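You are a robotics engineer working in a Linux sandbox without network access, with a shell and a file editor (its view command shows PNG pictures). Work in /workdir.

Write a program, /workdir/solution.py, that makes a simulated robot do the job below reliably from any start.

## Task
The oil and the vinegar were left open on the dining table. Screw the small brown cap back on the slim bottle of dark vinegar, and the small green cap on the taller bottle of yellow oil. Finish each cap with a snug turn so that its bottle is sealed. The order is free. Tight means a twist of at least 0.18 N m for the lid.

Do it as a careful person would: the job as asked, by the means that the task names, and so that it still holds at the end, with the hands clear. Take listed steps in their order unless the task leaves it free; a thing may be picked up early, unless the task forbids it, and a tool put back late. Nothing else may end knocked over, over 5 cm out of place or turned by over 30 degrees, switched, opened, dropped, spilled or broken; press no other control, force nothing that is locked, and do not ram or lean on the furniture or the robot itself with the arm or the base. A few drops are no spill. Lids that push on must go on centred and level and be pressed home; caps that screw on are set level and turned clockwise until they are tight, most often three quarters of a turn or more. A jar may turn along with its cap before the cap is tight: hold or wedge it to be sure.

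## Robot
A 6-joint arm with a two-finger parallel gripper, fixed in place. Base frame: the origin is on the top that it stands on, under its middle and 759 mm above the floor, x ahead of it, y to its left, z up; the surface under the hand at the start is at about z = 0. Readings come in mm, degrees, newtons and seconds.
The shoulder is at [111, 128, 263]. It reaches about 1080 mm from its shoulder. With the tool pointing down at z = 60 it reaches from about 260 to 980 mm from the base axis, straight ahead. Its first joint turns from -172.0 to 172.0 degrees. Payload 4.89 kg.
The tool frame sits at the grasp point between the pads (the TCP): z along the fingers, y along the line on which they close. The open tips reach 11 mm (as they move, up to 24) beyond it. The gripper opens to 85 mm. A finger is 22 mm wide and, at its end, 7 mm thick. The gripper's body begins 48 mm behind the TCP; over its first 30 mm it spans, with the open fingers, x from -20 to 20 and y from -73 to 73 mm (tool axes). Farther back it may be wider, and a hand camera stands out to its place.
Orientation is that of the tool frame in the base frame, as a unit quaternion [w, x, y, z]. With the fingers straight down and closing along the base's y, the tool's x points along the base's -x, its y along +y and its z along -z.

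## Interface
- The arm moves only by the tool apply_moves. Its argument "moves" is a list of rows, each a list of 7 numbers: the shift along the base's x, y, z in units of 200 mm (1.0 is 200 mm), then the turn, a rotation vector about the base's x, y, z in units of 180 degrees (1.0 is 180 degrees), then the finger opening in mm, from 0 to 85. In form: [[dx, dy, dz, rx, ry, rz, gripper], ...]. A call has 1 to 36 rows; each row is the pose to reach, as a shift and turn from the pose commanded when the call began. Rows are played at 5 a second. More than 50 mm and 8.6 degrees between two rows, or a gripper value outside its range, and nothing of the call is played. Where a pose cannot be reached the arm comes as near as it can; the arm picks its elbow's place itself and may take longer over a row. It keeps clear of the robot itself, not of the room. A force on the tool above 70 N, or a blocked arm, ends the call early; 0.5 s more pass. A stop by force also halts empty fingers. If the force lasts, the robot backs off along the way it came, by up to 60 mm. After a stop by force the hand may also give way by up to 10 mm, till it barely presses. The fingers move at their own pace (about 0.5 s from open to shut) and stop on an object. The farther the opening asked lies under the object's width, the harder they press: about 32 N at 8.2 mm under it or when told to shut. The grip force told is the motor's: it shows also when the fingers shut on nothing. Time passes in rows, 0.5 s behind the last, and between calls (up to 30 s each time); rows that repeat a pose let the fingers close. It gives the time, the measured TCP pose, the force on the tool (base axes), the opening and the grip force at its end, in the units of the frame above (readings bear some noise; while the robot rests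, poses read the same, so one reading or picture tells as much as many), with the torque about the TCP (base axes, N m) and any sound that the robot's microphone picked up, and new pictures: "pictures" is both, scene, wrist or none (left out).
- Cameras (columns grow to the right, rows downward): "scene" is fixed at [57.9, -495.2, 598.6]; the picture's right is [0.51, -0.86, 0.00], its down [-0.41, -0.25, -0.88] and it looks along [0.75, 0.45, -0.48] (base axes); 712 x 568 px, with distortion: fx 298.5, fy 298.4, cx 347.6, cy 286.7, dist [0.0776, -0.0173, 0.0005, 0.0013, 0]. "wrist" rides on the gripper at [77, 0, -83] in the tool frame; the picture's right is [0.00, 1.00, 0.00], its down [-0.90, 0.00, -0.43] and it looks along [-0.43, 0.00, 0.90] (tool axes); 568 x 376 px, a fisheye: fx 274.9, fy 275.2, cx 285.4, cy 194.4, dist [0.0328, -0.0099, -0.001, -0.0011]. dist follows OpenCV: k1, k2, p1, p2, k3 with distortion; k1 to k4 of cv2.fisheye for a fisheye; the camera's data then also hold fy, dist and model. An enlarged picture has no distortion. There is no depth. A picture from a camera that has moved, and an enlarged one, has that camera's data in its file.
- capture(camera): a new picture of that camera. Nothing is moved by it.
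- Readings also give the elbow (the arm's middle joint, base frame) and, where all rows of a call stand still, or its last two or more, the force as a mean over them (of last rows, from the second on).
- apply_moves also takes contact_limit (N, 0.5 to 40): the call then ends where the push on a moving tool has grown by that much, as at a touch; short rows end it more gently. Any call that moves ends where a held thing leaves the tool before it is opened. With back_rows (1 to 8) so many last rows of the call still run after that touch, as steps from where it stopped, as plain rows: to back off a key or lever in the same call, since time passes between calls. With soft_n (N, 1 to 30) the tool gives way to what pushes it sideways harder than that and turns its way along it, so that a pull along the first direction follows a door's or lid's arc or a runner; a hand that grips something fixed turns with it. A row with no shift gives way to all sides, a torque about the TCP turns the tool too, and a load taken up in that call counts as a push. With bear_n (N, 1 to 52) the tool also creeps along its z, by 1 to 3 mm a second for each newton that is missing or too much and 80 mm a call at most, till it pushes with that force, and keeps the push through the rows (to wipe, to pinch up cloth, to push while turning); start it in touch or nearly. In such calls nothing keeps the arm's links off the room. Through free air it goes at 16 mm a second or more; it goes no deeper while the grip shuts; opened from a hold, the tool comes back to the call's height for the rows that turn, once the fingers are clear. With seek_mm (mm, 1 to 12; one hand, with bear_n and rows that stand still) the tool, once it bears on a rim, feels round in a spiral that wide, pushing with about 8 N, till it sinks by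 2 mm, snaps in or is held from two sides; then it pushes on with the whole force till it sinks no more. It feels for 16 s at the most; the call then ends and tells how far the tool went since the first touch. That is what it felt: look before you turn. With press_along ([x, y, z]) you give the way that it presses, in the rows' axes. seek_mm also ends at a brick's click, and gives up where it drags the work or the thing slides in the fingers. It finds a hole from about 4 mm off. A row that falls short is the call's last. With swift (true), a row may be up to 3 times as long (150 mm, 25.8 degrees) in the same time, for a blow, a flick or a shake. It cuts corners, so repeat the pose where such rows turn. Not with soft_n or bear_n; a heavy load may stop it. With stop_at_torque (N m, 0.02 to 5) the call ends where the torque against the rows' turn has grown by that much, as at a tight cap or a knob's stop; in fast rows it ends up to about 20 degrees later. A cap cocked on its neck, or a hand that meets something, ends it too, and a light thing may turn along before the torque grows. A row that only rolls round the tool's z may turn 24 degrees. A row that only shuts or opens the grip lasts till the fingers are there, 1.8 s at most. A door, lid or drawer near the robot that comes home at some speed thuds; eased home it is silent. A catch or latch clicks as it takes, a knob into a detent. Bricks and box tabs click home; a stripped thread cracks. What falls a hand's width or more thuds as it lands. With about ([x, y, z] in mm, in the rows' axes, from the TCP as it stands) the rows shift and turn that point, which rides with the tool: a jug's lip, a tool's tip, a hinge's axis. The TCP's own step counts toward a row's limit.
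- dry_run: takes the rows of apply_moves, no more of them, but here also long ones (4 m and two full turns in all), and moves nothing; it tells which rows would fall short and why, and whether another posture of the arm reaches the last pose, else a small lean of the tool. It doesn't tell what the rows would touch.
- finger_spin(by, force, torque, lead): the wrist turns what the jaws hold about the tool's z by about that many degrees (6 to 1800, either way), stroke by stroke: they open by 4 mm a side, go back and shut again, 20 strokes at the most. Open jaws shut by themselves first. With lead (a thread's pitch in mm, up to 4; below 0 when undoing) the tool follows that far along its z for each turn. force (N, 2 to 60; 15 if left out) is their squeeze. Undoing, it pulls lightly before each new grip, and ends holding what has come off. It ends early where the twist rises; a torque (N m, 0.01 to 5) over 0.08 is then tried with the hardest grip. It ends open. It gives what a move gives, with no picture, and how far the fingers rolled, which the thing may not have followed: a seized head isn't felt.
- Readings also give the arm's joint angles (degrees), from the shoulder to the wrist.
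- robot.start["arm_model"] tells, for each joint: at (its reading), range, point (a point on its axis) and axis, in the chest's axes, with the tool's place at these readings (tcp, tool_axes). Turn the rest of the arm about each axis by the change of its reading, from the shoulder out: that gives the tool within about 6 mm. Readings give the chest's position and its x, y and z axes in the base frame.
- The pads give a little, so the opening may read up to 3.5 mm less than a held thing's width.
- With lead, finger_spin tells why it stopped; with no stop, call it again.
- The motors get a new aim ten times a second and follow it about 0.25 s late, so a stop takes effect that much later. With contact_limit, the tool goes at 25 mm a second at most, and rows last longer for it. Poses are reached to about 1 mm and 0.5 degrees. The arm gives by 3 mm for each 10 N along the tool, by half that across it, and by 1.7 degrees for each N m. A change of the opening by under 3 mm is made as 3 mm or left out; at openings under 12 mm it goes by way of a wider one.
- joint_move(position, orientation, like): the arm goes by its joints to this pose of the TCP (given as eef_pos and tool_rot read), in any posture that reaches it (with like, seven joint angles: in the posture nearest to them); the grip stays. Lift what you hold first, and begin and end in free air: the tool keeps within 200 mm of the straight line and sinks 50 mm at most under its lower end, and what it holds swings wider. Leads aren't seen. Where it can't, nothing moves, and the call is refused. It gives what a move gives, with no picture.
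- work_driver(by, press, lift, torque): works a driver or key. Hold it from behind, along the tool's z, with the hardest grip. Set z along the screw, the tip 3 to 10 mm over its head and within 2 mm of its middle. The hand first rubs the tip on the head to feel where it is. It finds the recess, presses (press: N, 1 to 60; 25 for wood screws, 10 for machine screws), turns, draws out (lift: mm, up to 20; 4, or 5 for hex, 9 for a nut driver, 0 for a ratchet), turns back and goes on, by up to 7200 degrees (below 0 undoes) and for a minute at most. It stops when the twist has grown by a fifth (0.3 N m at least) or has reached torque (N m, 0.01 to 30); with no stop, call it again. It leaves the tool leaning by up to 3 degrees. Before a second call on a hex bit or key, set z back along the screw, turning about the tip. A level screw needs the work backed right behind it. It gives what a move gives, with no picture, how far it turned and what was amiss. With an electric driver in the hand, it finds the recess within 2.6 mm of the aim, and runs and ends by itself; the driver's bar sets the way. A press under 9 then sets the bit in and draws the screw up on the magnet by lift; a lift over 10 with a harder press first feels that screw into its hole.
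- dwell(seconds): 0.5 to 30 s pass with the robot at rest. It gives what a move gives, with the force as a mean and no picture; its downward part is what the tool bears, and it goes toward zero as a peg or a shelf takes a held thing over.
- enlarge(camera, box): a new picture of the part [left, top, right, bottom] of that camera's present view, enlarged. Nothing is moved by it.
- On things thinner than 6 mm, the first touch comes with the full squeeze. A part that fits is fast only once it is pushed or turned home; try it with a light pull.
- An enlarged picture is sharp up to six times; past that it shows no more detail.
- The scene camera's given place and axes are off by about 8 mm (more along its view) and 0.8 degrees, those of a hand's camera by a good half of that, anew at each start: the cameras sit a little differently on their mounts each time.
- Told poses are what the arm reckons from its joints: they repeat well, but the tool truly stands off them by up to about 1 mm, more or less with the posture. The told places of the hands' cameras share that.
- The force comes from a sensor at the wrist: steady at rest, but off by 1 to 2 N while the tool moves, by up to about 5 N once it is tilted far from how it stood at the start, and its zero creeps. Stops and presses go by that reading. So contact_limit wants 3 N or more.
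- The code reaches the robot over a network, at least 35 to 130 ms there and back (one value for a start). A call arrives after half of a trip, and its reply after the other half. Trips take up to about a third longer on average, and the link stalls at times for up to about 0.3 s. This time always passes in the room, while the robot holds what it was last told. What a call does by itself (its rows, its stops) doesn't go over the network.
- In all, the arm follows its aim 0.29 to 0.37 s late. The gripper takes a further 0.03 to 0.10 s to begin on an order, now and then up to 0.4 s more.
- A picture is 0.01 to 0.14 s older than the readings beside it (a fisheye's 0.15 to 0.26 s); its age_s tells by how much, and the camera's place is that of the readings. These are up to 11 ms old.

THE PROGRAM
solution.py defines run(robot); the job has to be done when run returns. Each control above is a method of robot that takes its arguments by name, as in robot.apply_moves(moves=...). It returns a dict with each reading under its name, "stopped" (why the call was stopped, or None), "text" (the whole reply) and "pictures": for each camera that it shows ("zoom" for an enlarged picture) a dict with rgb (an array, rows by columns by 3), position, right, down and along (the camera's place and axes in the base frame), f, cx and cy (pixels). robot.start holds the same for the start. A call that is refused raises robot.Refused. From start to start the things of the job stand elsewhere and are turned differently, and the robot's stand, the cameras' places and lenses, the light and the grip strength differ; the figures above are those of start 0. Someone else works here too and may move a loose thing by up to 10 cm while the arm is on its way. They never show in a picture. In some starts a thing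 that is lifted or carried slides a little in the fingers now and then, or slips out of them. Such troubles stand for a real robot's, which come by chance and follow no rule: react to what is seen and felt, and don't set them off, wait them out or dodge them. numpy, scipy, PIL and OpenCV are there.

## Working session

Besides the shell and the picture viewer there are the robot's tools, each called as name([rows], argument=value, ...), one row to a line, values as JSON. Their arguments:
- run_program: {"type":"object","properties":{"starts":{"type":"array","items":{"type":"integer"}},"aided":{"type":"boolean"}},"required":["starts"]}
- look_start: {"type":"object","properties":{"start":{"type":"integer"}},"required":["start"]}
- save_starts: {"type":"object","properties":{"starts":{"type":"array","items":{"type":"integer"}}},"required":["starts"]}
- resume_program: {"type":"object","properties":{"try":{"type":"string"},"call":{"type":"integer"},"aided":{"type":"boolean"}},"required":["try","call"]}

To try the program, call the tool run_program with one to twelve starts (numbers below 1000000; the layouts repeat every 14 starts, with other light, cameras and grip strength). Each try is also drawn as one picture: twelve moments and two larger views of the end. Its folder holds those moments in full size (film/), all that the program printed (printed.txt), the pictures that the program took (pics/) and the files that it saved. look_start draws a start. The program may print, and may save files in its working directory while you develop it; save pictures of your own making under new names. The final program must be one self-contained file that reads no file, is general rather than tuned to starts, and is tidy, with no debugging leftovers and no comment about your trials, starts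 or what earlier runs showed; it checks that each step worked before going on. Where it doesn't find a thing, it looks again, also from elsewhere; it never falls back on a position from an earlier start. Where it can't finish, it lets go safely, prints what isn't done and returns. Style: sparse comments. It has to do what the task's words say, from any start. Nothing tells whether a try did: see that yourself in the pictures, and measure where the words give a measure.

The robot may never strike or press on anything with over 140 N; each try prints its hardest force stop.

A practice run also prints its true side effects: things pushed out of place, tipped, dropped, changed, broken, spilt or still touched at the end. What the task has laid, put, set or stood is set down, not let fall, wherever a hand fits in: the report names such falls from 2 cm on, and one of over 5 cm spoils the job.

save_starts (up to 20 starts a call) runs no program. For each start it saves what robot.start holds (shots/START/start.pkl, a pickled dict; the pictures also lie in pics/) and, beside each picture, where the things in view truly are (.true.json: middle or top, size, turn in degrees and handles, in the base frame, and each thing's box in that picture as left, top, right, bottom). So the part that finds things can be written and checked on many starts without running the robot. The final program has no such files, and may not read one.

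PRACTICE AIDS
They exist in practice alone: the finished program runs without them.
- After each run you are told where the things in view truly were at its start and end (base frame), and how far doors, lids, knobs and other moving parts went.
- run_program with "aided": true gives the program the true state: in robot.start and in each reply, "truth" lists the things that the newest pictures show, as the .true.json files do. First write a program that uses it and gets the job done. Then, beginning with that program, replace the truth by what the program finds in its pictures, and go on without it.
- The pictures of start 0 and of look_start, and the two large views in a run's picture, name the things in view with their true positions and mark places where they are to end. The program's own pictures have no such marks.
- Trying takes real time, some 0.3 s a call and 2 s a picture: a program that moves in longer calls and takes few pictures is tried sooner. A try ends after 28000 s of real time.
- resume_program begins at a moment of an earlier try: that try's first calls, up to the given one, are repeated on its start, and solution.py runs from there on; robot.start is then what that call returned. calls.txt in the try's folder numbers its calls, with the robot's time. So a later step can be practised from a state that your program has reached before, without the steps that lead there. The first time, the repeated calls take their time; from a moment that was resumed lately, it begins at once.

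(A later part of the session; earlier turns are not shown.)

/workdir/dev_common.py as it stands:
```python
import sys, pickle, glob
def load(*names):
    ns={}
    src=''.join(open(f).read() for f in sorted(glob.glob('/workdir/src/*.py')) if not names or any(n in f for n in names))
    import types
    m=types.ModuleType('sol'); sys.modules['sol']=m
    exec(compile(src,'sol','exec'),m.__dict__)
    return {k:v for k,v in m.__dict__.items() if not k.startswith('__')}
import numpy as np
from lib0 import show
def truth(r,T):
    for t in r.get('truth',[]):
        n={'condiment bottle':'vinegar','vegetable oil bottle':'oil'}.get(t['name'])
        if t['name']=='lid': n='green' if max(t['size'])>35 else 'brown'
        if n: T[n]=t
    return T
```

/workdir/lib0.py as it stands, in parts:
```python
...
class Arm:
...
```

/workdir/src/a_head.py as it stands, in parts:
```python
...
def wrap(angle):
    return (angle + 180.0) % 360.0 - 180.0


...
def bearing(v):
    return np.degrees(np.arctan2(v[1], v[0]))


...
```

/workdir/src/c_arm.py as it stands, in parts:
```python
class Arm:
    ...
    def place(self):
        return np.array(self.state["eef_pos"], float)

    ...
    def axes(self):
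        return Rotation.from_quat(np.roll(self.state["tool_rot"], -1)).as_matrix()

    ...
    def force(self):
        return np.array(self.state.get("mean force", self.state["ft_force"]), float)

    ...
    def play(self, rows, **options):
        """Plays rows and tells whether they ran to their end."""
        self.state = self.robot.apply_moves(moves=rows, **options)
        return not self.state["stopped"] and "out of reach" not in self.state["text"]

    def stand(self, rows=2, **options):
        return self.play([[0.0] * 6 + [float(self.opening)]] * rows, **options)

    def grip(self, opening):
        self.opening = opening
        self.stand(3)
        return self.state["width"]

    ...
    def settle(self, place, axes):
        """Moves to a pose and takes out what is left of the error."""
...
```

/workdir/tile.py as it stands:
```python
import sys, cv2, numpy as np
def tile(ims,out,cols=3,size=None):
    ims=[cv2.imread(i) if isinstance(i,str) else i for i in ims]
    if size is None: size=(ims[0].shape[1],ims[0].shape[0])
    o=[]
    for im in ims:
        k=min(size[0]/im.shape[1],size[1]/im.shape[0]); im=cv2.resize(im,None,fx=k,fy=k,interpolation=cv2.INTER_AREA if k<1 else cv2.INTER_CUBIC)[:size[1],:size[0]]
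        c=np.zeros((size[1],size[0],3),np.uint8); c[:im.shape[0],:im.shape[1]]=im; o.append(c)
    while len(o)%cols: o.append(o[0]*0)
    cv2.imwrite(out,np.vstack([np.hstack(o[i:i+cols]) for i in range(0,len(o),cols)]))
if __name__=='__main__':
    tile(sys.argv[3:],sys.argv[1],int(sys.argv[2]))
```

```bash
cd /workdir && for s in 22 26; do echo == $s; grep -B3 -A11 "the torque grew" runs/015_start$s/log.txt | sed 's/\[[^]]*\]//g; s/stopped in row.*/STOP/' | cut -c1-150; done
```

```text
== 22
bear   t=69.2 p=701.9,-189.6,248 yaw=-48.2 tl=0.1 F=-2.05,1.08,14.86 M=0.11,-0.14,-0.03 w=31.1 cond  y-151.0 t0 | lid  y102.0 t0 
twist  t=74.4 p=702.1,-189.5,247 yaw=-148.0 tl=0.7 F=-0.27,-0.38,17.64 M=0.11,-0.06,0.02 w=31.1 cond  y-151.0 t0 | lid  y3.0 t0 
twist  t=78.8 p=702.2,-189.9,245.8 yaw=112.0 tl=0.6 F=0.44,-0.68,17.92 M=0.03,0,0.03 w=31.1 cond  y-151.0 t0 | lid  y-97.0 t0 
twist  t=81.7 p=702.1,-189.9,245.3 yaw=61.1 tl=0.8 F=-0.3,-0.1,0.2 M=0.01,-0.12,-0.06 w=31.1 cond  y-150.0 t0 | lid  y-147.0 t0 STOP
bear   t=84.0 p=701.9,-189.8,244.9 yaw=61.2 tl=0.8 F=-2.36,1.12,24.8 M=0.07,-0.09,-0.01 w=31.1 cond  y-150.0 t0 | lid  y-147.0 t0 
twist  t=85.4 p=701.6,-189.8,243.8 yaw=58.7 tl=0.3 F=-0.4,-0.38,29.01 M=-0.03,-0.05,-0.02 w=30.7 cond  y-150.0 t0 | lid  y-148.0 t0 
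twist  t=86.9 p=701.7,-189.7,243.3 yaw=55.9 tl=0.3 F=0.1,-0.8,29.59 M=0.01,-0.17,0.12 w=30.7 cond  y-150.0 t0 | lid  y-150.0 t0 
twist  t=88.3 p=701.6,-189.7,243 yaw=53.2 tl=0.4 F=-0.82,0.08,29.99 M=0.14,-0.1,0.09 w=30.7 cond  y-150.0 t0 | lid  y-152.0 t0 
twist  t=89.8 p=701.7,-189.7,242.6 yaw=51.0 tl=0.4 F=-0.54,-0.03,29.2 M=0.07,-0.12,0.21 w=30.7 cond  y-150.0 t0 | lid  y-154.0 t0 
twist  t=91.2 p=701.6,-189.8,242 yaw=48.3 tl=0.4 F=-0.47,-0.02,29.75 M=0.02,-0.09,0.21 w=31.1 cond  y-150.0 t0 | lid  y-156.0 t0 
twist  t=92.7 p=701.6,-189.8,241.6 yaw=45.7 tl=0.6 F=-0.63,0,29.85 M=0.04,-0.06,0.24 w=31.1 cond  y-150.0 t0 | lid  y-158.0 t0 
twist  t=94.1 p=701.9,-189.8,241.3 yaw=43.2 tl=0.7 F=-0.82,-0.19,30 M=0.03,-0.14,0.07 w=31.1 cond  y-150.0 t0 | lid  y-160.0 t0 
unload t=96.4 p=700.8,-189.4,241.3 yaw=43.2 tl=0.7 F=0.95,-1.38,5.43 M=0.06,-0.11,0.02 w=31.1 cond  y-150.0 t0 | lid  y-160.0 t0 
open   t=97.9 p=700.8,-189.4,241.3 yaw=43.2 tl=0.7 F=-0.22,-0.6,0.4 M=0.05,-0.04,0 w=44.4 cond  y-150.0 t0 | lid  y-160.0 t0 
grip   t=115.0 p=520.4,-169.5,28 yaw=143.9 tl=3.9 F=-0.22,-0.2,0.13 M=0.05,-0.01,0 w=36.3  
--
open   t=157.4 p=928.8,-53.7,286.5 yaw=108.6 tl=2.5 F=-0.13,-0.28,0.06 M=0.05,-0.03,0 w=49.6 vege  y93.0 t0 | lid  y50.0 t0 | lid  y-160.0 t0 
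grip   t=164.8 p=928.7,-53.9,286.5 yaw=-102.6 tl=3.1 F=-1.52,0.1,-0.33 M=0,-0.12,-0.03 w=35.9 vege  y93.0 t0 | lid  y50.0 t0 | lid  y-160.0 t0 
bear   t=166.2 p=928.6,-54.1,286.6 yaw=-102.6 tl=3.1 F=-1.46,-0.12,13.91 M=0.09,0.11,-0.03 w=35.9 vege  y93.0 t0 | lid  y50.0 t0 | lid  y-160.0 t0 
twist  t=173.0 p=928.2,-52.8,285.1 yaw=158.0 tl=3.4 F=0.51,0.69,17.95 M=0.05,-0.12,-0.02 w=35.9 vege  y93.0 t0 | lid  y-49.0 t0 | lid  y-160.0 t0 STOP
bear   t=175.3 p=928.1,-52.8,284.8 yaw=157.8 tl=4.0 F=-1.04,-0.53,24.25 M=-0.01,-0.17,0 w=35.9 vege  y93.0 t0 | lid  y-49.0 t0 | lid  y-160.0 t0 
twist  t=176.7 p=927.7,-52.7,284.4 yaw=155.1 tl=4.1 F=1.15,-0.5,29.15 M=-0.04,-0.03,0.1 w=35.9 vege  y93.0 t0 | lid  y-51.0 t0 | lid  y-160.0 t0 
twist  t=178.2 p=927.8,-52.6,284 yaw=152.6 tl=4.2 F=-0.51,0.39,29.8 M=0.06,-0.04,0.14 w=35.9 vege  y93.0 t0 | lid  y-53.0 t0 | lid  y-160.0 t0 
twist  t=179.6 p=927.8,-52.4,283.4 yaw=149.8 tl=4.3 F=-0.08,-0.46,29.85 M=-0.06,-0.04,0.16 w=35.9 vege  y93.0 t0 | lid  y-56.0 t0 | lid  y-160.0 t0 
twist  t=181.1 p=927.8,-52.3,283 yaw=147.0 tl=4.2 F=0.44,-0.26,29.69 M=-0.07,-0.06,0.22 w=35.9 vege  y93.0 t0 | lid  y-58.0 t0 | lid  y-160.0 t0 
twist  t=182.5 p=927.8,-52.4,282.4 yaw=144.3 tl=4.5 F=0.25,-0.51,29.46 M=-0.05,-0.07,0.12 w=35.9 vege  y93.0 t0 | lid  y-60.0 t0 | lid  y-160.0 t0 
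twist  t=184.0 p=927.8,-52.3,282 yaw=142.0 tl=4.6 F=0.41,-0.62,29.59 M=0.06,0.01,0.06 w=35.9 vege  y93.0 t0 | lid  y-62.0 t0 | lid  y-160.0 t0 
twist  t=185.4 p=928,-52.4,281.5 yaw=139.5 tl=4.4 F=-1.55,1.25,29.64 M=-0.04,-0.14,0.07 w=35.9 vege  y92.0 t0 | lid  y-64.0 t0 | lid  y-160.0 t0 
unload t=187.7 p=928,-52.3,281.5 yaw=139.7 tl=4.5 F=-0.01,-0.73,6.38 M=0.11,-0.08,0.03 w=35.9 vege  y92.0 t0 | lid  y-64.0 t0 | lid  y-160.0 t0 
open   t=189.2 p=927.8,-52.2,280.5 yaw=139.7 tl=4.5 F=-0.12,-0.83,0.38 M=0.12,-0.02,0.01 w=49.2 vege  y92.0 t0 | lid  y-64.0 t0 | lid  y-160.0 t0 
== 26
bear   t=63.3 p=171.3,780.9,247.8 yaw=52.0 tl=0.3 F=-1.49,-0.25,14.16 M=-0.09,-0.16,-0.04 w=31.4 cond  y-69.0 t0 | lid  y-80.0 t1 
twist  t=69.0 p=169.6,780.6,246.3 yaw=-47.8 tl=0.9 F=0.82,-0.61,17.77 M=0.07,0.01,0 w=31.4 cond  y-69.0 t0 | lid  y-179.0 t0 
twist  t=75.5 p=168.8,781.1,245 yaw=-148.0 tl=1.0 F=-0.29,0.21,17.21 M=-0.07,-0.11,0.03 w=31.4 cond  y-69.0 t0 | lid  y81.0 t0 
twist  t=78.3 p=170.3,780.7,244.4 yaw=156.7 tl=1.2 F=0.2,-0.4,1 M=-0.04,-0.02,-0.08 w=31.4 cond  y-71.0 t0 | lid  y26.0 t0 STOP
bear   t=80.6 p=170.4,780.8,244.3 yaw=156.9 tl=1.2 F=0.08,-1.86,24.68 M=0.05,0,0.05 w=31.4 cond  y-70.0 t0 | lid  y26.0 t0 
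twist  t=82.1 p=170.4,780.7,244.2 yaw=154.3 tl=1.3 F=0.36,0.44,29.42 M=-0.15,0.03,0.1 w=31.4 cond  y-70.0 t0 | lid  y24.0 t0 
twist  t=83.6 p=170.4,780.8,244.1 yaw=151.9 tl=1.2 F=-0.03,-0.72,29.14 M=0.18,-0.07,0.05 w=31.4 cond  y-70.0 t0 | lid  y21.0 t0 
twist  t=85.1 p=170.4,780.7,244.1 yaw=149.1 tl=1.3 F=-0.03,0.1,29.15 M=-0.1,-0.05,0.19 w=31.4 cond  y-70.0 t0 | lid  y19.0 t0 
twist  t=86.6 p=170.4,780.8,244 yaw=146.9 tl=1.2 F=0.11,-0.24,30.36 M=0.01,-0.06,0.21 w=31.4 cond  y-70.0 t0 | lid  y17.0 t0 
twist  t=88.1 p=170.4,780.7,244 yaw=144.4 tl=1.2 F=-0.22,1.38,30.03 M=-0.37,0.09,0.18 w=31.4 cond  y-71.0 t0 | lid  y14.0 t0 
twist  t=89.6 p=170.5,780.8,244 yaw=142.1 tl=1.3 F=0.21,0.05,29.82 M=-0.17,-0.04,0.07 w=31.4 cond  y-71.0 t0 | lid  y12.0 t0 
twist  t=91.0 p=170.4,780.8,243.9 yaw=139.6 tl=1.3 F=0.26,0.02,29.09 M=-0.08,0.25,0.21 w=31.4 cond  y-71.0 t0 | lid  y10.0 t0 
unload t=93.3 p=170.4,780.6,244 yaw=139.8 tl=1.3 F=0.03,2,5.99 M=-0.03,-0.03,-0.02 w=31.4 cond  y-71.0 t0 | lid  y10.0 t0 
open   t=94.8 p=170.3,780.3,242.4 yaw=139.8 tl=1.3 F=-0.13,0.58,0.44 M=-0.05,0.02,0 w=44.2 cond  y-71.0 t0 | lid  y10.0 t0 
grip   t=113.7 p=220.4,570,27.6 yaw=-118.9 tl=4.0 F=-0.42,0.02,0.57 M=-0.02,-0.06,0.01 w=35.8 lid  y10.0 t0 
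--
bear   t=146.9 p=48.8,866.6,288.1 yaw=61.7 tl=0.3 F=-0.54,1.21,14.79 M=-0.11,-0.24,-0.01 w=35.8 vege  y-111.0 t0 | lid  y-70.0 t0 | lid  y10.0 t0 
twist  t=153.0 p=48.7,867,286.8 yaw=-37.9 tl=0.9 F=0.94,1.93,17.89 M=-0.15,0.19,0.01 w=35.8 vege  y-111.0 t0 | lid  y-169.0 t0 | lid  y10.0 t0 
twist  t=158.7 p=48.9,866.9,285.4 yaw=-138.1 tl=1.2 F=-0.45,0.89,17.56 M=-0.12,-0.06,-0.01 w=35.8 vege  y-111.0 t0 | lid  y91.0 t0 | lid  y10.0 t0 
twist  t=161.4 p=48.7,866.6,284.9 yaw=171.6 tl=1.4 F=-0.4,1.3,1.5 M=-0.11,0.02,-0.03 w=35.8 vege  y-107.0 t0 | lid  y41.0 t0 | lid  y10.0 t0 STOP
bear   t=163.7 p=48.7,866.8,285.1 yaw=171.9 tl=1.6 F=-0.86,0.28,24.12 M=-0.1,-0.04,0.03 w=35.8 vege  y-107.0 t0 | lid  y41.0 t0 | lid  y10.0 t0 
twist  t=165.2 p=48.6,866.8,285.1 yaw=169.6 tl=1.4 F=-0.07,-0.05,29.74 M=0.03,0.09,0.06 w=35.8 vege  y-107.0 t0 | lid  y39.0 t0 | lid  y10.0 t0 
twist  t=166.7 p=48.7,866.8,285 yaw=167.3 tl=1.4 F=0.8,0.78,30.36 M=-0.04,0.03,0.27 w=35.8 vege  y-107.0 t0 | lid  y37.0 t0 | lid  y10.0 t0 
twist  t=168.2 p=48.7,866.8,285 yaw=164.6 tl=1.5 F=-0.76,-0.03,29.64 M=-0.25,-0.2,0.22 w=35.8 vege  y-107.0 t0 | lid  y34.0 t0 | lid  y10.0 t0 
twist  t=169.7 p=49.1,866.3,284.9 yaw=161.9 tl=1.6 F=-0.3,0.17,29.38 M=-0.16,-0.19,0.04 w=35.8 vege  y-110.0 t0 | lid  y31.0 t0 | lid  y10.0 t0 
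twist  t=171.2 p=48.7,866.7,284.9 yaw=159.4 tl=1.6 F=-1.22,0.08,30.13 M=0.1,-0.13,0.2 w=35.8 vege  y-111.0 t0 | lid  y29.0 t0 | lid  y10.0 t0 
twist  t=172.6 p=48.7,866.6,284.9 yaw=157.1 tl=1.7 F=-0.02,1.72,29.72 M=-0.31,0.05,0.13 w=35.8 vege  y-111.0 t0 | lid  y27.0 t0 | lid  y10.0 t0 
twist  t=174.1 p=48,866.5,284.6 yaw=154.5 tl=1.5 F=-1.18,0.07,29.79 M=-0.03,0.15,0.08 w=35.8 vege  y-112.0 t0 | lid  y24.0 t0 | lid  y10.0 t0 
unload t=176.4 p=48.1,866.5,284.6 yaw=154.5 tl=1.6 F=0.19,1.68,6.48 M=-0.1,0.1,0.01 w=35.8 vege  y-112.0 t0 | lid  y24.0 t0 | lid  y10.0 t0 
open   t=177.9 p=48.3,866.7,283.7 yaw=154.5 tl=1.6 F=0.39,0.73,0.55 M=-0.1,0.05,0 w=49.3 vege  y-112.0 t0 | lid  y24.0 t0 | lid  y10.0 t0 
```

```bash
cd /workdir && python3 - <<'E'
import pickle,numpy as np
from tile import tile
ims=[]
for s in (22,23):
    D=pickle.load(open(f'runs/015_start{s}/data.pkl','rb'))
    for d in D:
        if 'brown' in d['tag'] and d['zooms']:
            for z in d['zooms']: ims.append(z['rgb'])
            print(d['tag'],end=', ')
print(len(ims))
tile(ims,'v/a.png',6,260)
E
```

```text
low brown, open brown, shut brown, up brown, hover brown, seated brown, on brown, done brown, low brown, open brown, shut brown, up brown, hover brown, seated brown, on brown, done brown, 18Traceback (most recent call last):
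  File "<stdin>", line 11, in <module>
  File "/workdir/tile.py", line 7, in tile
    k=min(size[0]/im.shape[1],size[1]/im.shape[0]); im=cv2.resize(im,None,fx=k,fy=k,interpolation=cv2.INTER_AREA if k<1 else cv2.INTER_CUBIC)[:size[1],:size[0]]
          ~~~~^^^
TypeError: 'int' object is not subscriptable
```

```bash
cd /workdir && python3 - <<'E'
import pickle,numpy as np
from tile import tile
ims=[]
for s in (22,23):
    D=pickle.load(open(f'runs/015_start{s}/data.pkl','rb'))
    for d in D:
        if 'brown' in d['tag'] and d['zooms']:
            for z in d['zooms']: ims.append(z['rgb'])
tile(ims,'v/a.png',5,(300,300))
E
grep -n " 16[0-9]\.[0-9] s\| 15[0-9]\.[0-9] s" runs/015_start26/calls.txt; grep " 7[0-9]\.[0-9] s\| 8[0-9]\.[0-9] s" runs/015_start22/calls.txt
```

```text
128:128 153.0 s apply_moves
129:129 158.7 s apply_moves
130:130 161.4 s apply_moves
131:131 163.7 s apply_moves
132:132 165.2 s apply_moves
133:133 166.7 s apply_moves
134:134 168.2 s apply_moves
135:135 169.7 s apply_moves
71 74.4 s apply_moves
72 78.8 s apply_moves
73 81.7 s apply_moves
74 84.0 s apply_moves
75 85.4 s apply_moves
76 86.9 s apply_moves
77 88.3 s apply_moves
78 89.8 s apply_moves
```

View /workdir/v/a.png

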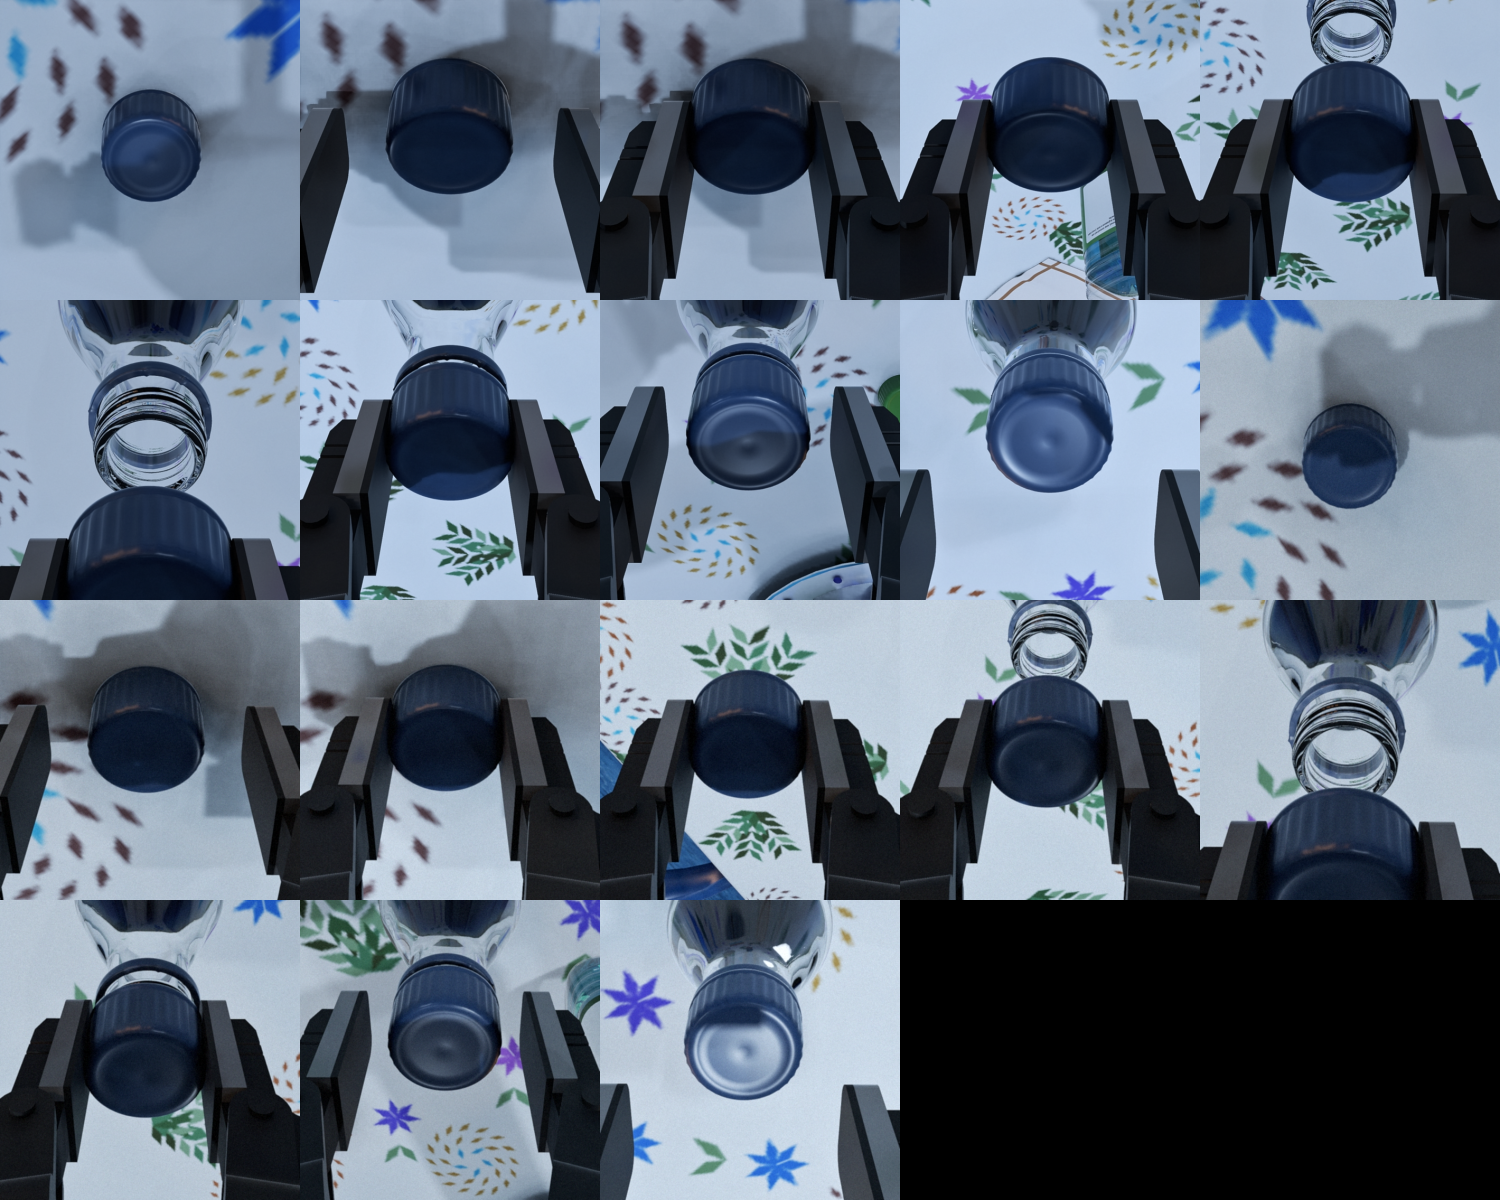

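```bash
cd /workdir && cp solution.py exp_pipe.py
cat > solution.py <<'E'
import sys; sys.path.insert(0,'/workdir')
from dev_common import *
globals().update(load())
def run(robot):
    robot.start.setdefault('arm_model',{'point':[[60.2,0.3,0]]})
    a=Arm(robot); a.opening=0
    def S(tag,n=3):
        ms=[a.state['moment']]
        for k in range(n): ms.append(robot.dwell(seconds=0.5)['moment'])
        T=truth(a.state,{}); c=[t for t in a.state['truth'] if t['name']=='lid' and np.hypot(*(np.array(t['centre'])-a.place)[:2])<30][0]; b=T['oil'] if c['size'][0]>35 else T['vinegar']
        print(tag,f"z={a.place[2]} yaw={bearing(a.axes[:,0]):.1f} F={a.force.round(1)} b={b['yaw']} rel={wrap(c['yaw']-b['yaw'])}",'Mz',[m[2] for m in ms],'Mx',[m[0] for m in ms],(a.state['stopped'] or '')[:30])
    def twist(deg,step,**kw):
        m=int(np.ceil(abs(deg)/step))
        rows=[[0,0,0,0,0,-deg*k/m/180,0] for k in range(1,m+1)]
        return a.play(rows+rows[-1:]*2,**kw)
    S('start')
    a.stand(8,bear_n=25,soft_n=1,press_along=[0,0,-1]); S('bear')
    for k in range(10):
        twist(3,1.5); S('plain')
    for k in range(6):
        twist(-3,1.5); S('undo',1)
E
```

```text
(no output)
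```

resume_program(try="015_start26", call=130, aided=true)

```text
start 26: the program ran to its end; ended at 234 s after 59 calls; force stops 0; side effects: cooking oil bottle/cap is still touched; picture: runs/016_start26/film.png
truly, at the start (base frame, mm): condiment bottle middle [169.0, 780.0, 117.0], turned -68.0 degrees; vegetable oil bottle middle [47.0, 867.0, 137.0], turned -111.0 degrees
truly, at the end (base frame, mm): condiment bottle middle [170.0, 780.0, 117.0], turned -71.0 degrees; vegetable oil bottle middle [48.0, 867.0, 137.0], turned -111.0 degrees; lid middle [48.0, 867.0, 268.0], turned 31.0 degrees; lid middle [170.0, 780.0, 228.0], turned 10.0 degrees; tuesday evening lid middle [-96.0, 864.0, 19.0], turned to -0.0 degrees (shut 0.0, open 85.0); monday evening lid middle [-96.0, 896.0, 19.0], turned to -0.0 degrees (shut 0.0, open 85.0); wednesday evening lid middle [-96.0, 832.0, 19.0], turned to -0.0 degrees (shut 0.0, open 85.0); thursday evening lid middle [-96.0, 800.0, 19.0], turned to -0.0 degrees (shut 0.0, open 85.0); friday evening lid middle [-96.0, 768.0, 19.0], turned to -0.0 degrees (shut 0.0, open 85.0); tuesday morning lid middle [-143.0, 864.0, 19.0], turned to -0.0 degrees (shut 0.0, open 85.0); monday morning lid middle [-143.0, 896.0, 19.0], turned to -0.0 degrees (shut 0.0, open 85.0); wednesday morning lid middle [-143.0, 832.0, 19.0], turned to -0.0 degrees (shut 0.0, open 85.0); saturday evening lid middle [-96.0, 736.0, 19.0], turned to -0.0 degrees (shut 0.0, open 85.0); weekly pill box middle [-120.0, 800.0, 9.0], turned -90.0 degrees; thursday morning lid middle [-143.0, 800.0, 19.0], turned to -0.0 degrees (shut 0.0, open 85.0); friday morning lid middle [-143.0, 768.0, 19.0], turned to -0.0 degrees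 (shut 0.0, open 85.0)
truly, parts that move: friday evening lid turns from 0 (shut) to 85 (open) degrees: -0 at the start, -0 to -0 on the way, -0 at the end; thursday evening lid turns from 0 (shut) to 85 (open) degrees: -0 at the start, -0 to -0 on the way, -0 at the end; saturday evening lid turns from 0 (shut) to 85 (open) degrees: -0 at the start, -0 to -0 on the way, -0 at the end; wednesday evening lid turns from 0 (shut) to 85 (open) degrees: -0 at the start, -0 to -0 on the way, -0 at the end; sunday evening lid turns from 0 (shut) to 85 (open) degrees: -0 at the start, -0 to -0 on the way, -0 at the end; tuesday evening lid turns from 0 (shut) to 85 (open) degrees: -0 at the start, -0 to -0 on the way, -0 at the end; monday evening lid turns from 0 (shut) to 85 (open) degrees: -0 at the start, -0 to -0 on the way, -0 at the end; friday morning lid turns from 0 (shut) to 85 (open) degrees: -0 at the start, -0 to -0 on the way, -0 at the end
start z=285.0 yaw=171.7 F=[-0.4  1.3  1.5] b=-107.0 rel=148.0 Mz [-0.03, -0.01, 0.01, 0.0] Mx [-0.11, -0.13, -0.13, -0.09] stopped in row 11: the torque 
bear z=284.9 yaw=171.9 F=[-0.5  0.  20.7] b=-107.0 rel=148.0 Mz [0.04, 0.02, 0.08, 0.03] Mx [-0.07, 0.0, 0.04, 0.17] 
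plain z=284.9 yaw=169.5 F=[-3.  -0.9 25. ] b=-110.0 rel=149.0 Mz [0.12, 0.09, 0.06, 0.05] Mx [0.16, 0.16, 0.14, 0.07] 
plain z=284.8 yaw=166.2 F=[-2.3  0.3 24.5] b=-111.0 rel=147.0 Mz [0.22, 0.16, 0.13, 0.01] Mx [0.06, 0.04, -0.01, 0.0] 
plain z=284.7 yaw=163.4 F=[-0.4  0.9 23.8] b=-112.0 rel=145.0 Mz [0.2, 0.15, 0.15, 0.14] Mx [0.05, 0.03, 0.02, 0.05] 
plain z=284.4 yaw=160.7 F=[-0.6 -0.6 23.2] b=-112.0 rel=143.0 Mz [0.19, 0.19, 0.16, 0.17] Mx [0.11, 0.08, 0.06, 0.12] 
plain z=284.1 yaw=157.7 F=[-0.4  0.2 23.7] b=-114.0 rel=142.0 Mz [0.29, 0.28, 0.27, 0.25] Mx [0.11, 0.06, 0.09, 0.04] 
plain z=283.7 yaw=154.5 F=[ 1.6  1.4 24. ] b=-116.0 rel=141.0 Mz [0.26, 0.21, 0.2, 0.21] Mx [-0.13, -0.14, -0.18, -0.19] 
plain z=283.4 yaw=151.4 F=[ 1.8  0.2 22.3] b=-116.0 rel=138.0 Mz [0.27, 0.19, 0.03, -0.02] Mx [-0.23, -0.2, -0.25, -0.2] 
plain z=283.4 yaw=148.4 F=[ 0.4 -1.7 22.2] b=-118.0 rel=138.0 Mz [0.3, 0.24, 0.21, 0.17] Mx [0.03, 0.05, 0.03, 0.09] 
plain z=283.3 yaw=145.5 F=[ 0.4  1.8 21.6] b=-120.0 rel=137.0 Mz [0.16, 0.11, 0.07, 0.02] Mx [-0.12, -0.11, -0.11, -0.13] 
plain z=283.3 yaw=142.6 F=[-0.3 -1.7 20.8] b=-121.0 rel=136.0 Mz [0.2, 0.1, 0.0, -0.03] Mx [-0.08, -0.13, -0.12, -0.16] 
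undo z=283.3 yaw=144.5 F=[ 1.4 -1.6 21. ] b=-119.0 rel=136.0 Mz [-0.18, -0.15] Mx [0.04, 0.03] 
undo z=283.2 yaw=147.4 F=[ 0.5 -1.2 21.9] b=-119.0 rel=139.0 Mz [-0.29, -0.27] Mx [0.0, -0.04] 
undo z=283.2 yaw=150.6 F=[ 0.6 -1.6 22.3] b=-116.0 rel=139.0 Mz [-0.23, -0.23] Mx [-0.14, -0.13] 
undo z=283.1 yaw=153.4 F=[ 1.1  0.5 22.5] b=-116.0 rel=141.0 Mz [-0.21, -0.13] Mx [-0.15, -0.18] 
undo z=283.1 yaw=156.6 F=[-0.6 -1.8 22.7] b=-113.0 rel=141.0 Mz [-0.03, -0.01] Mx [-0.18, -0.13] 
undo z=283.1 yaw=159.3 F=[ 1.  -1.7 22.4] b=-111.0 rel=142.0 Mz [-0.19, -0.09] Mx [-0.01, -0.04]
```

```bash
cd /workdir && cat > solution.py <<'E'
import sys; sys.path.insert(0,'/workdir')
from dev_common import *
globals().update(load())
def run(robot):
    robot.start.setdefault('arm_model',{'point':[[60.2,0.3,0]]})
    a=Arm(robot); a.opening=0
    def get():
        T=truth(a.state,{}); c=[t for t in a.state['truth'] if t['name']=='lid' and np.hypot(*(np.array(t['centre'])-a.place)[:2])<30][0]; b=T['oil'] if c['size'][0]>35 else T['vinegar']
        return b['yaw'],wrap(c['yaw']-b['yaw'])
    def twist(deg,step,**kw):
        m=int(np.ceil(abs(deg)/step))
        rows=[[0,0,0,0,0,-deg*k/m/180,0] for k in range(1,m+1)]
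        return a.play(rows+rows[-1:],**kw)
    down=dict(soft_n=1,press_along=[0,0,-1])
    p0,R0=a.pose; r0=get()[1]; p0=p0.copy()
    def reset():
        for k in range(4):
            d=wrap(r0+5-get()[1])
            if abs(d)<2: break
            a.stand(4,bear_n=22,**down); twist(-d-(6 if d>8 else 0),8,bear_n=22,**down)
        a.stand(8,bear_n=2,**down); a.grip(48); a.settle(at(a.place,p0[2]),R0); a.grip(0)
    for name,press,soft,deg,step in (('none',0,0,28,7),('none',0,0,28,2),('soft',1,1,28,7),('b10',10,1,28,7),('b22',22,1,28,7),('b22',22,1,28,2),('b22',22,1,28,14),('b22',22,0,28,7),('b22',22,3,28,7),('b30',30,1,28,7)):
        reset(); b0,r=get()
        if press: a.stand(8,bear_n=press,**down)
        kw={}
        if press: kw=dict(bear_n=press,press_along=[0,0,-1])
        if soft: kw['soft_n']=soft
        z=a.place[2]; twist(deg,step,**kw); b,r1=get()
        print(name,soft,step,'from',253+r0-r,'to',253+r0-r1,'bottle',wrap(b-b0),'M',a.state['moment'],'F',a.force.round(1),'dz',round(a.place[2]-z,1))
E
```

```text
(no output)
```

resume_program(try="015_start26", call=130, aided=true)

```text
start 26: the program ran to its end; ended at 304 s after 84 calls; force stops 0; side effects: cooking oil bottle/cap is still touched; picture: runs/017_start26/film.png
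truly, at the start (base frame, mm): condiment bottle middle [169.0, 780.0, 117.0], turned -68.0 degrees; vegetable oil bottle middle [47.0, 867.0, 137.0], turned -111.0 degrees
truly, at the end (base frame, mm): condiment bottle middle [170.0, 780.0, 117.0], turned -71.0 degrees; vegetable oil bottle middle [47.0, 869.0, 137.0], turned 142.0 degrees; lid middle [47.0, 869.0, 267.0], turned -87.0 degrees; lid middle [170.0, 780.0, 228.0], turned 10.0 degrees; tuesday evening lid middle [-96.0, 864.0, 19.0], turned to -0.0 degrees (shut 0.0, open 85.0); monday evening lid middle [-96.0, 896.0, 19.0], turned to -0.0 degrees (shut 0.0, open 85.0); wednesday evening lid middle [-96.0, 832.0, 19.0], turned to -0.0 degrees (shut 0.0, open 85.0); thursday evening lid middle [-96.0, 800.0, 19.0], turned to -0.0 degrees (shut 0.0, open 85.0); friday evening lid middle [-96.0, 768.0, 19.0], turned to -0.0 degrees (shut 0.0, open 85.0); tuesday morning lid middle [-143.0, 864.0, 19.0], turned to -0.0 degrees (shut 0.0, open 85.0); monday morning lid middle [-143.0, 896.0, 19.0], turned to -0.0 degrees (shut 0.0, open 85.0); wednesday morning lid middle [-143.0, 832.0, 19.0], turned to -0.0 degrees (shut 0.0, open 85.0); saturday evening lid middle [-96.0, 736.0, 19.0], turned to -0.0 degrees (shut 0.0, open 85.0); weekly pill box middle [-120.0, 800.0, 9.0], turned -90.0 degrees; thursday morning lid middle [-143.0, 800.0, 19.0], turned to -0.0 degrees (shut 0.0, open 85.0); friday morning lid middle [-143.0, 768.0, 19.0], turned to -0.0 degrees (shut 0.0, open 85.0)
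truly, parts that move: tuesday evening lid turns from 0 (shut) to 85 (open) degrees: -0 at the start, -0 to -0 on the way, -0 at the end; monday evening lid turns from 0 (shut) to 85 (open) degrees: -0 at the start, -0 to -0 on the way, -0 at the end; wednesday evening lid turns from 0 (shut) to 85 (open) degrees: -0 at the start, -0 to -0 on the way, -0 at the end; thursday evening lid turns from 0 (shut) to 85 (open) degrees: -0 at the start, -0 to -0 on the way, -0 at the end; friday evening lid turns from 0 (shut) to 85 (open) degrees: -0 at the start, -0 to -0 on the way, -0 at the end; tuesday morning lid turns from 0 (shut) to 85 (open) degrees: -0 at the start, -0 to -0 on the way, -0 at the end; monday morning lid turns from 0 (shut) to 85 (open) degrees: -0 at the start, -0 to -0 on the way, -0 at the end; wednesday morning lid turns from 0 (shut) to 85 (open) degrees: -0 at the start, -0 to -0 on the way, -0 at the end
none 0 7 from 248.0 to 248.0 bottle -28.0 M [-0.09, -0.07, 0.01] F [-0.7  0.3  0.5] dz 0.0
none 0 2 from 248.0 to 248.0 bottle -28.0 M [-0.02, 0.0, 0.11] F [ 0.3 -0.1  0.1] dz 0.0
soft 1 7 from 248.0 to 248.0 bottle -28.0 M [-0.06, -0.04, 0.05] F [-0.1  0.7  2.6] dz 0.0
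b10 1 7 from 248.0 to 256.0 bottle -19.0 M [-0.14, 0.05, 0.09] F [ 1.5 -1.5 12.8] dz -0.1
b22 1 7 from 247.0 to 270.0 bottle -5.0 M [-0.16, 0.01, 0.17] F [ 0.   2.7 23.3] dz -0.1
b22 1 2 from 248.0 to 262.0 bottle -13.0 M [-0.07, 0.02, 0.01] F [-2.3  2.8 22. ] dz -0.4
b22 1 14 from 249.0 to 262.0 bottle -14.0 M [-0.1, -0.16, 0.19] F [-0.9 -0.9 21.1] dz -0.3
b22 0 7 from 247.0 to 270.0 bottle -5.0 M [0.28, -0.18, 0.42] F [-0.5  0.6 23.9] dz -0.1
b22 3 7 from 247.0 to 268.0 bottle -6.0 M [0.0, -0.2, 0.23] F [ 0.9  2.  22.1] dz -0.4
b30 1 7 from 249.0 to 270.0 bottle -6.0 M [0.08, -0.17, 0.37] F [-0.2  0.1 30.6] dz -0.5
```

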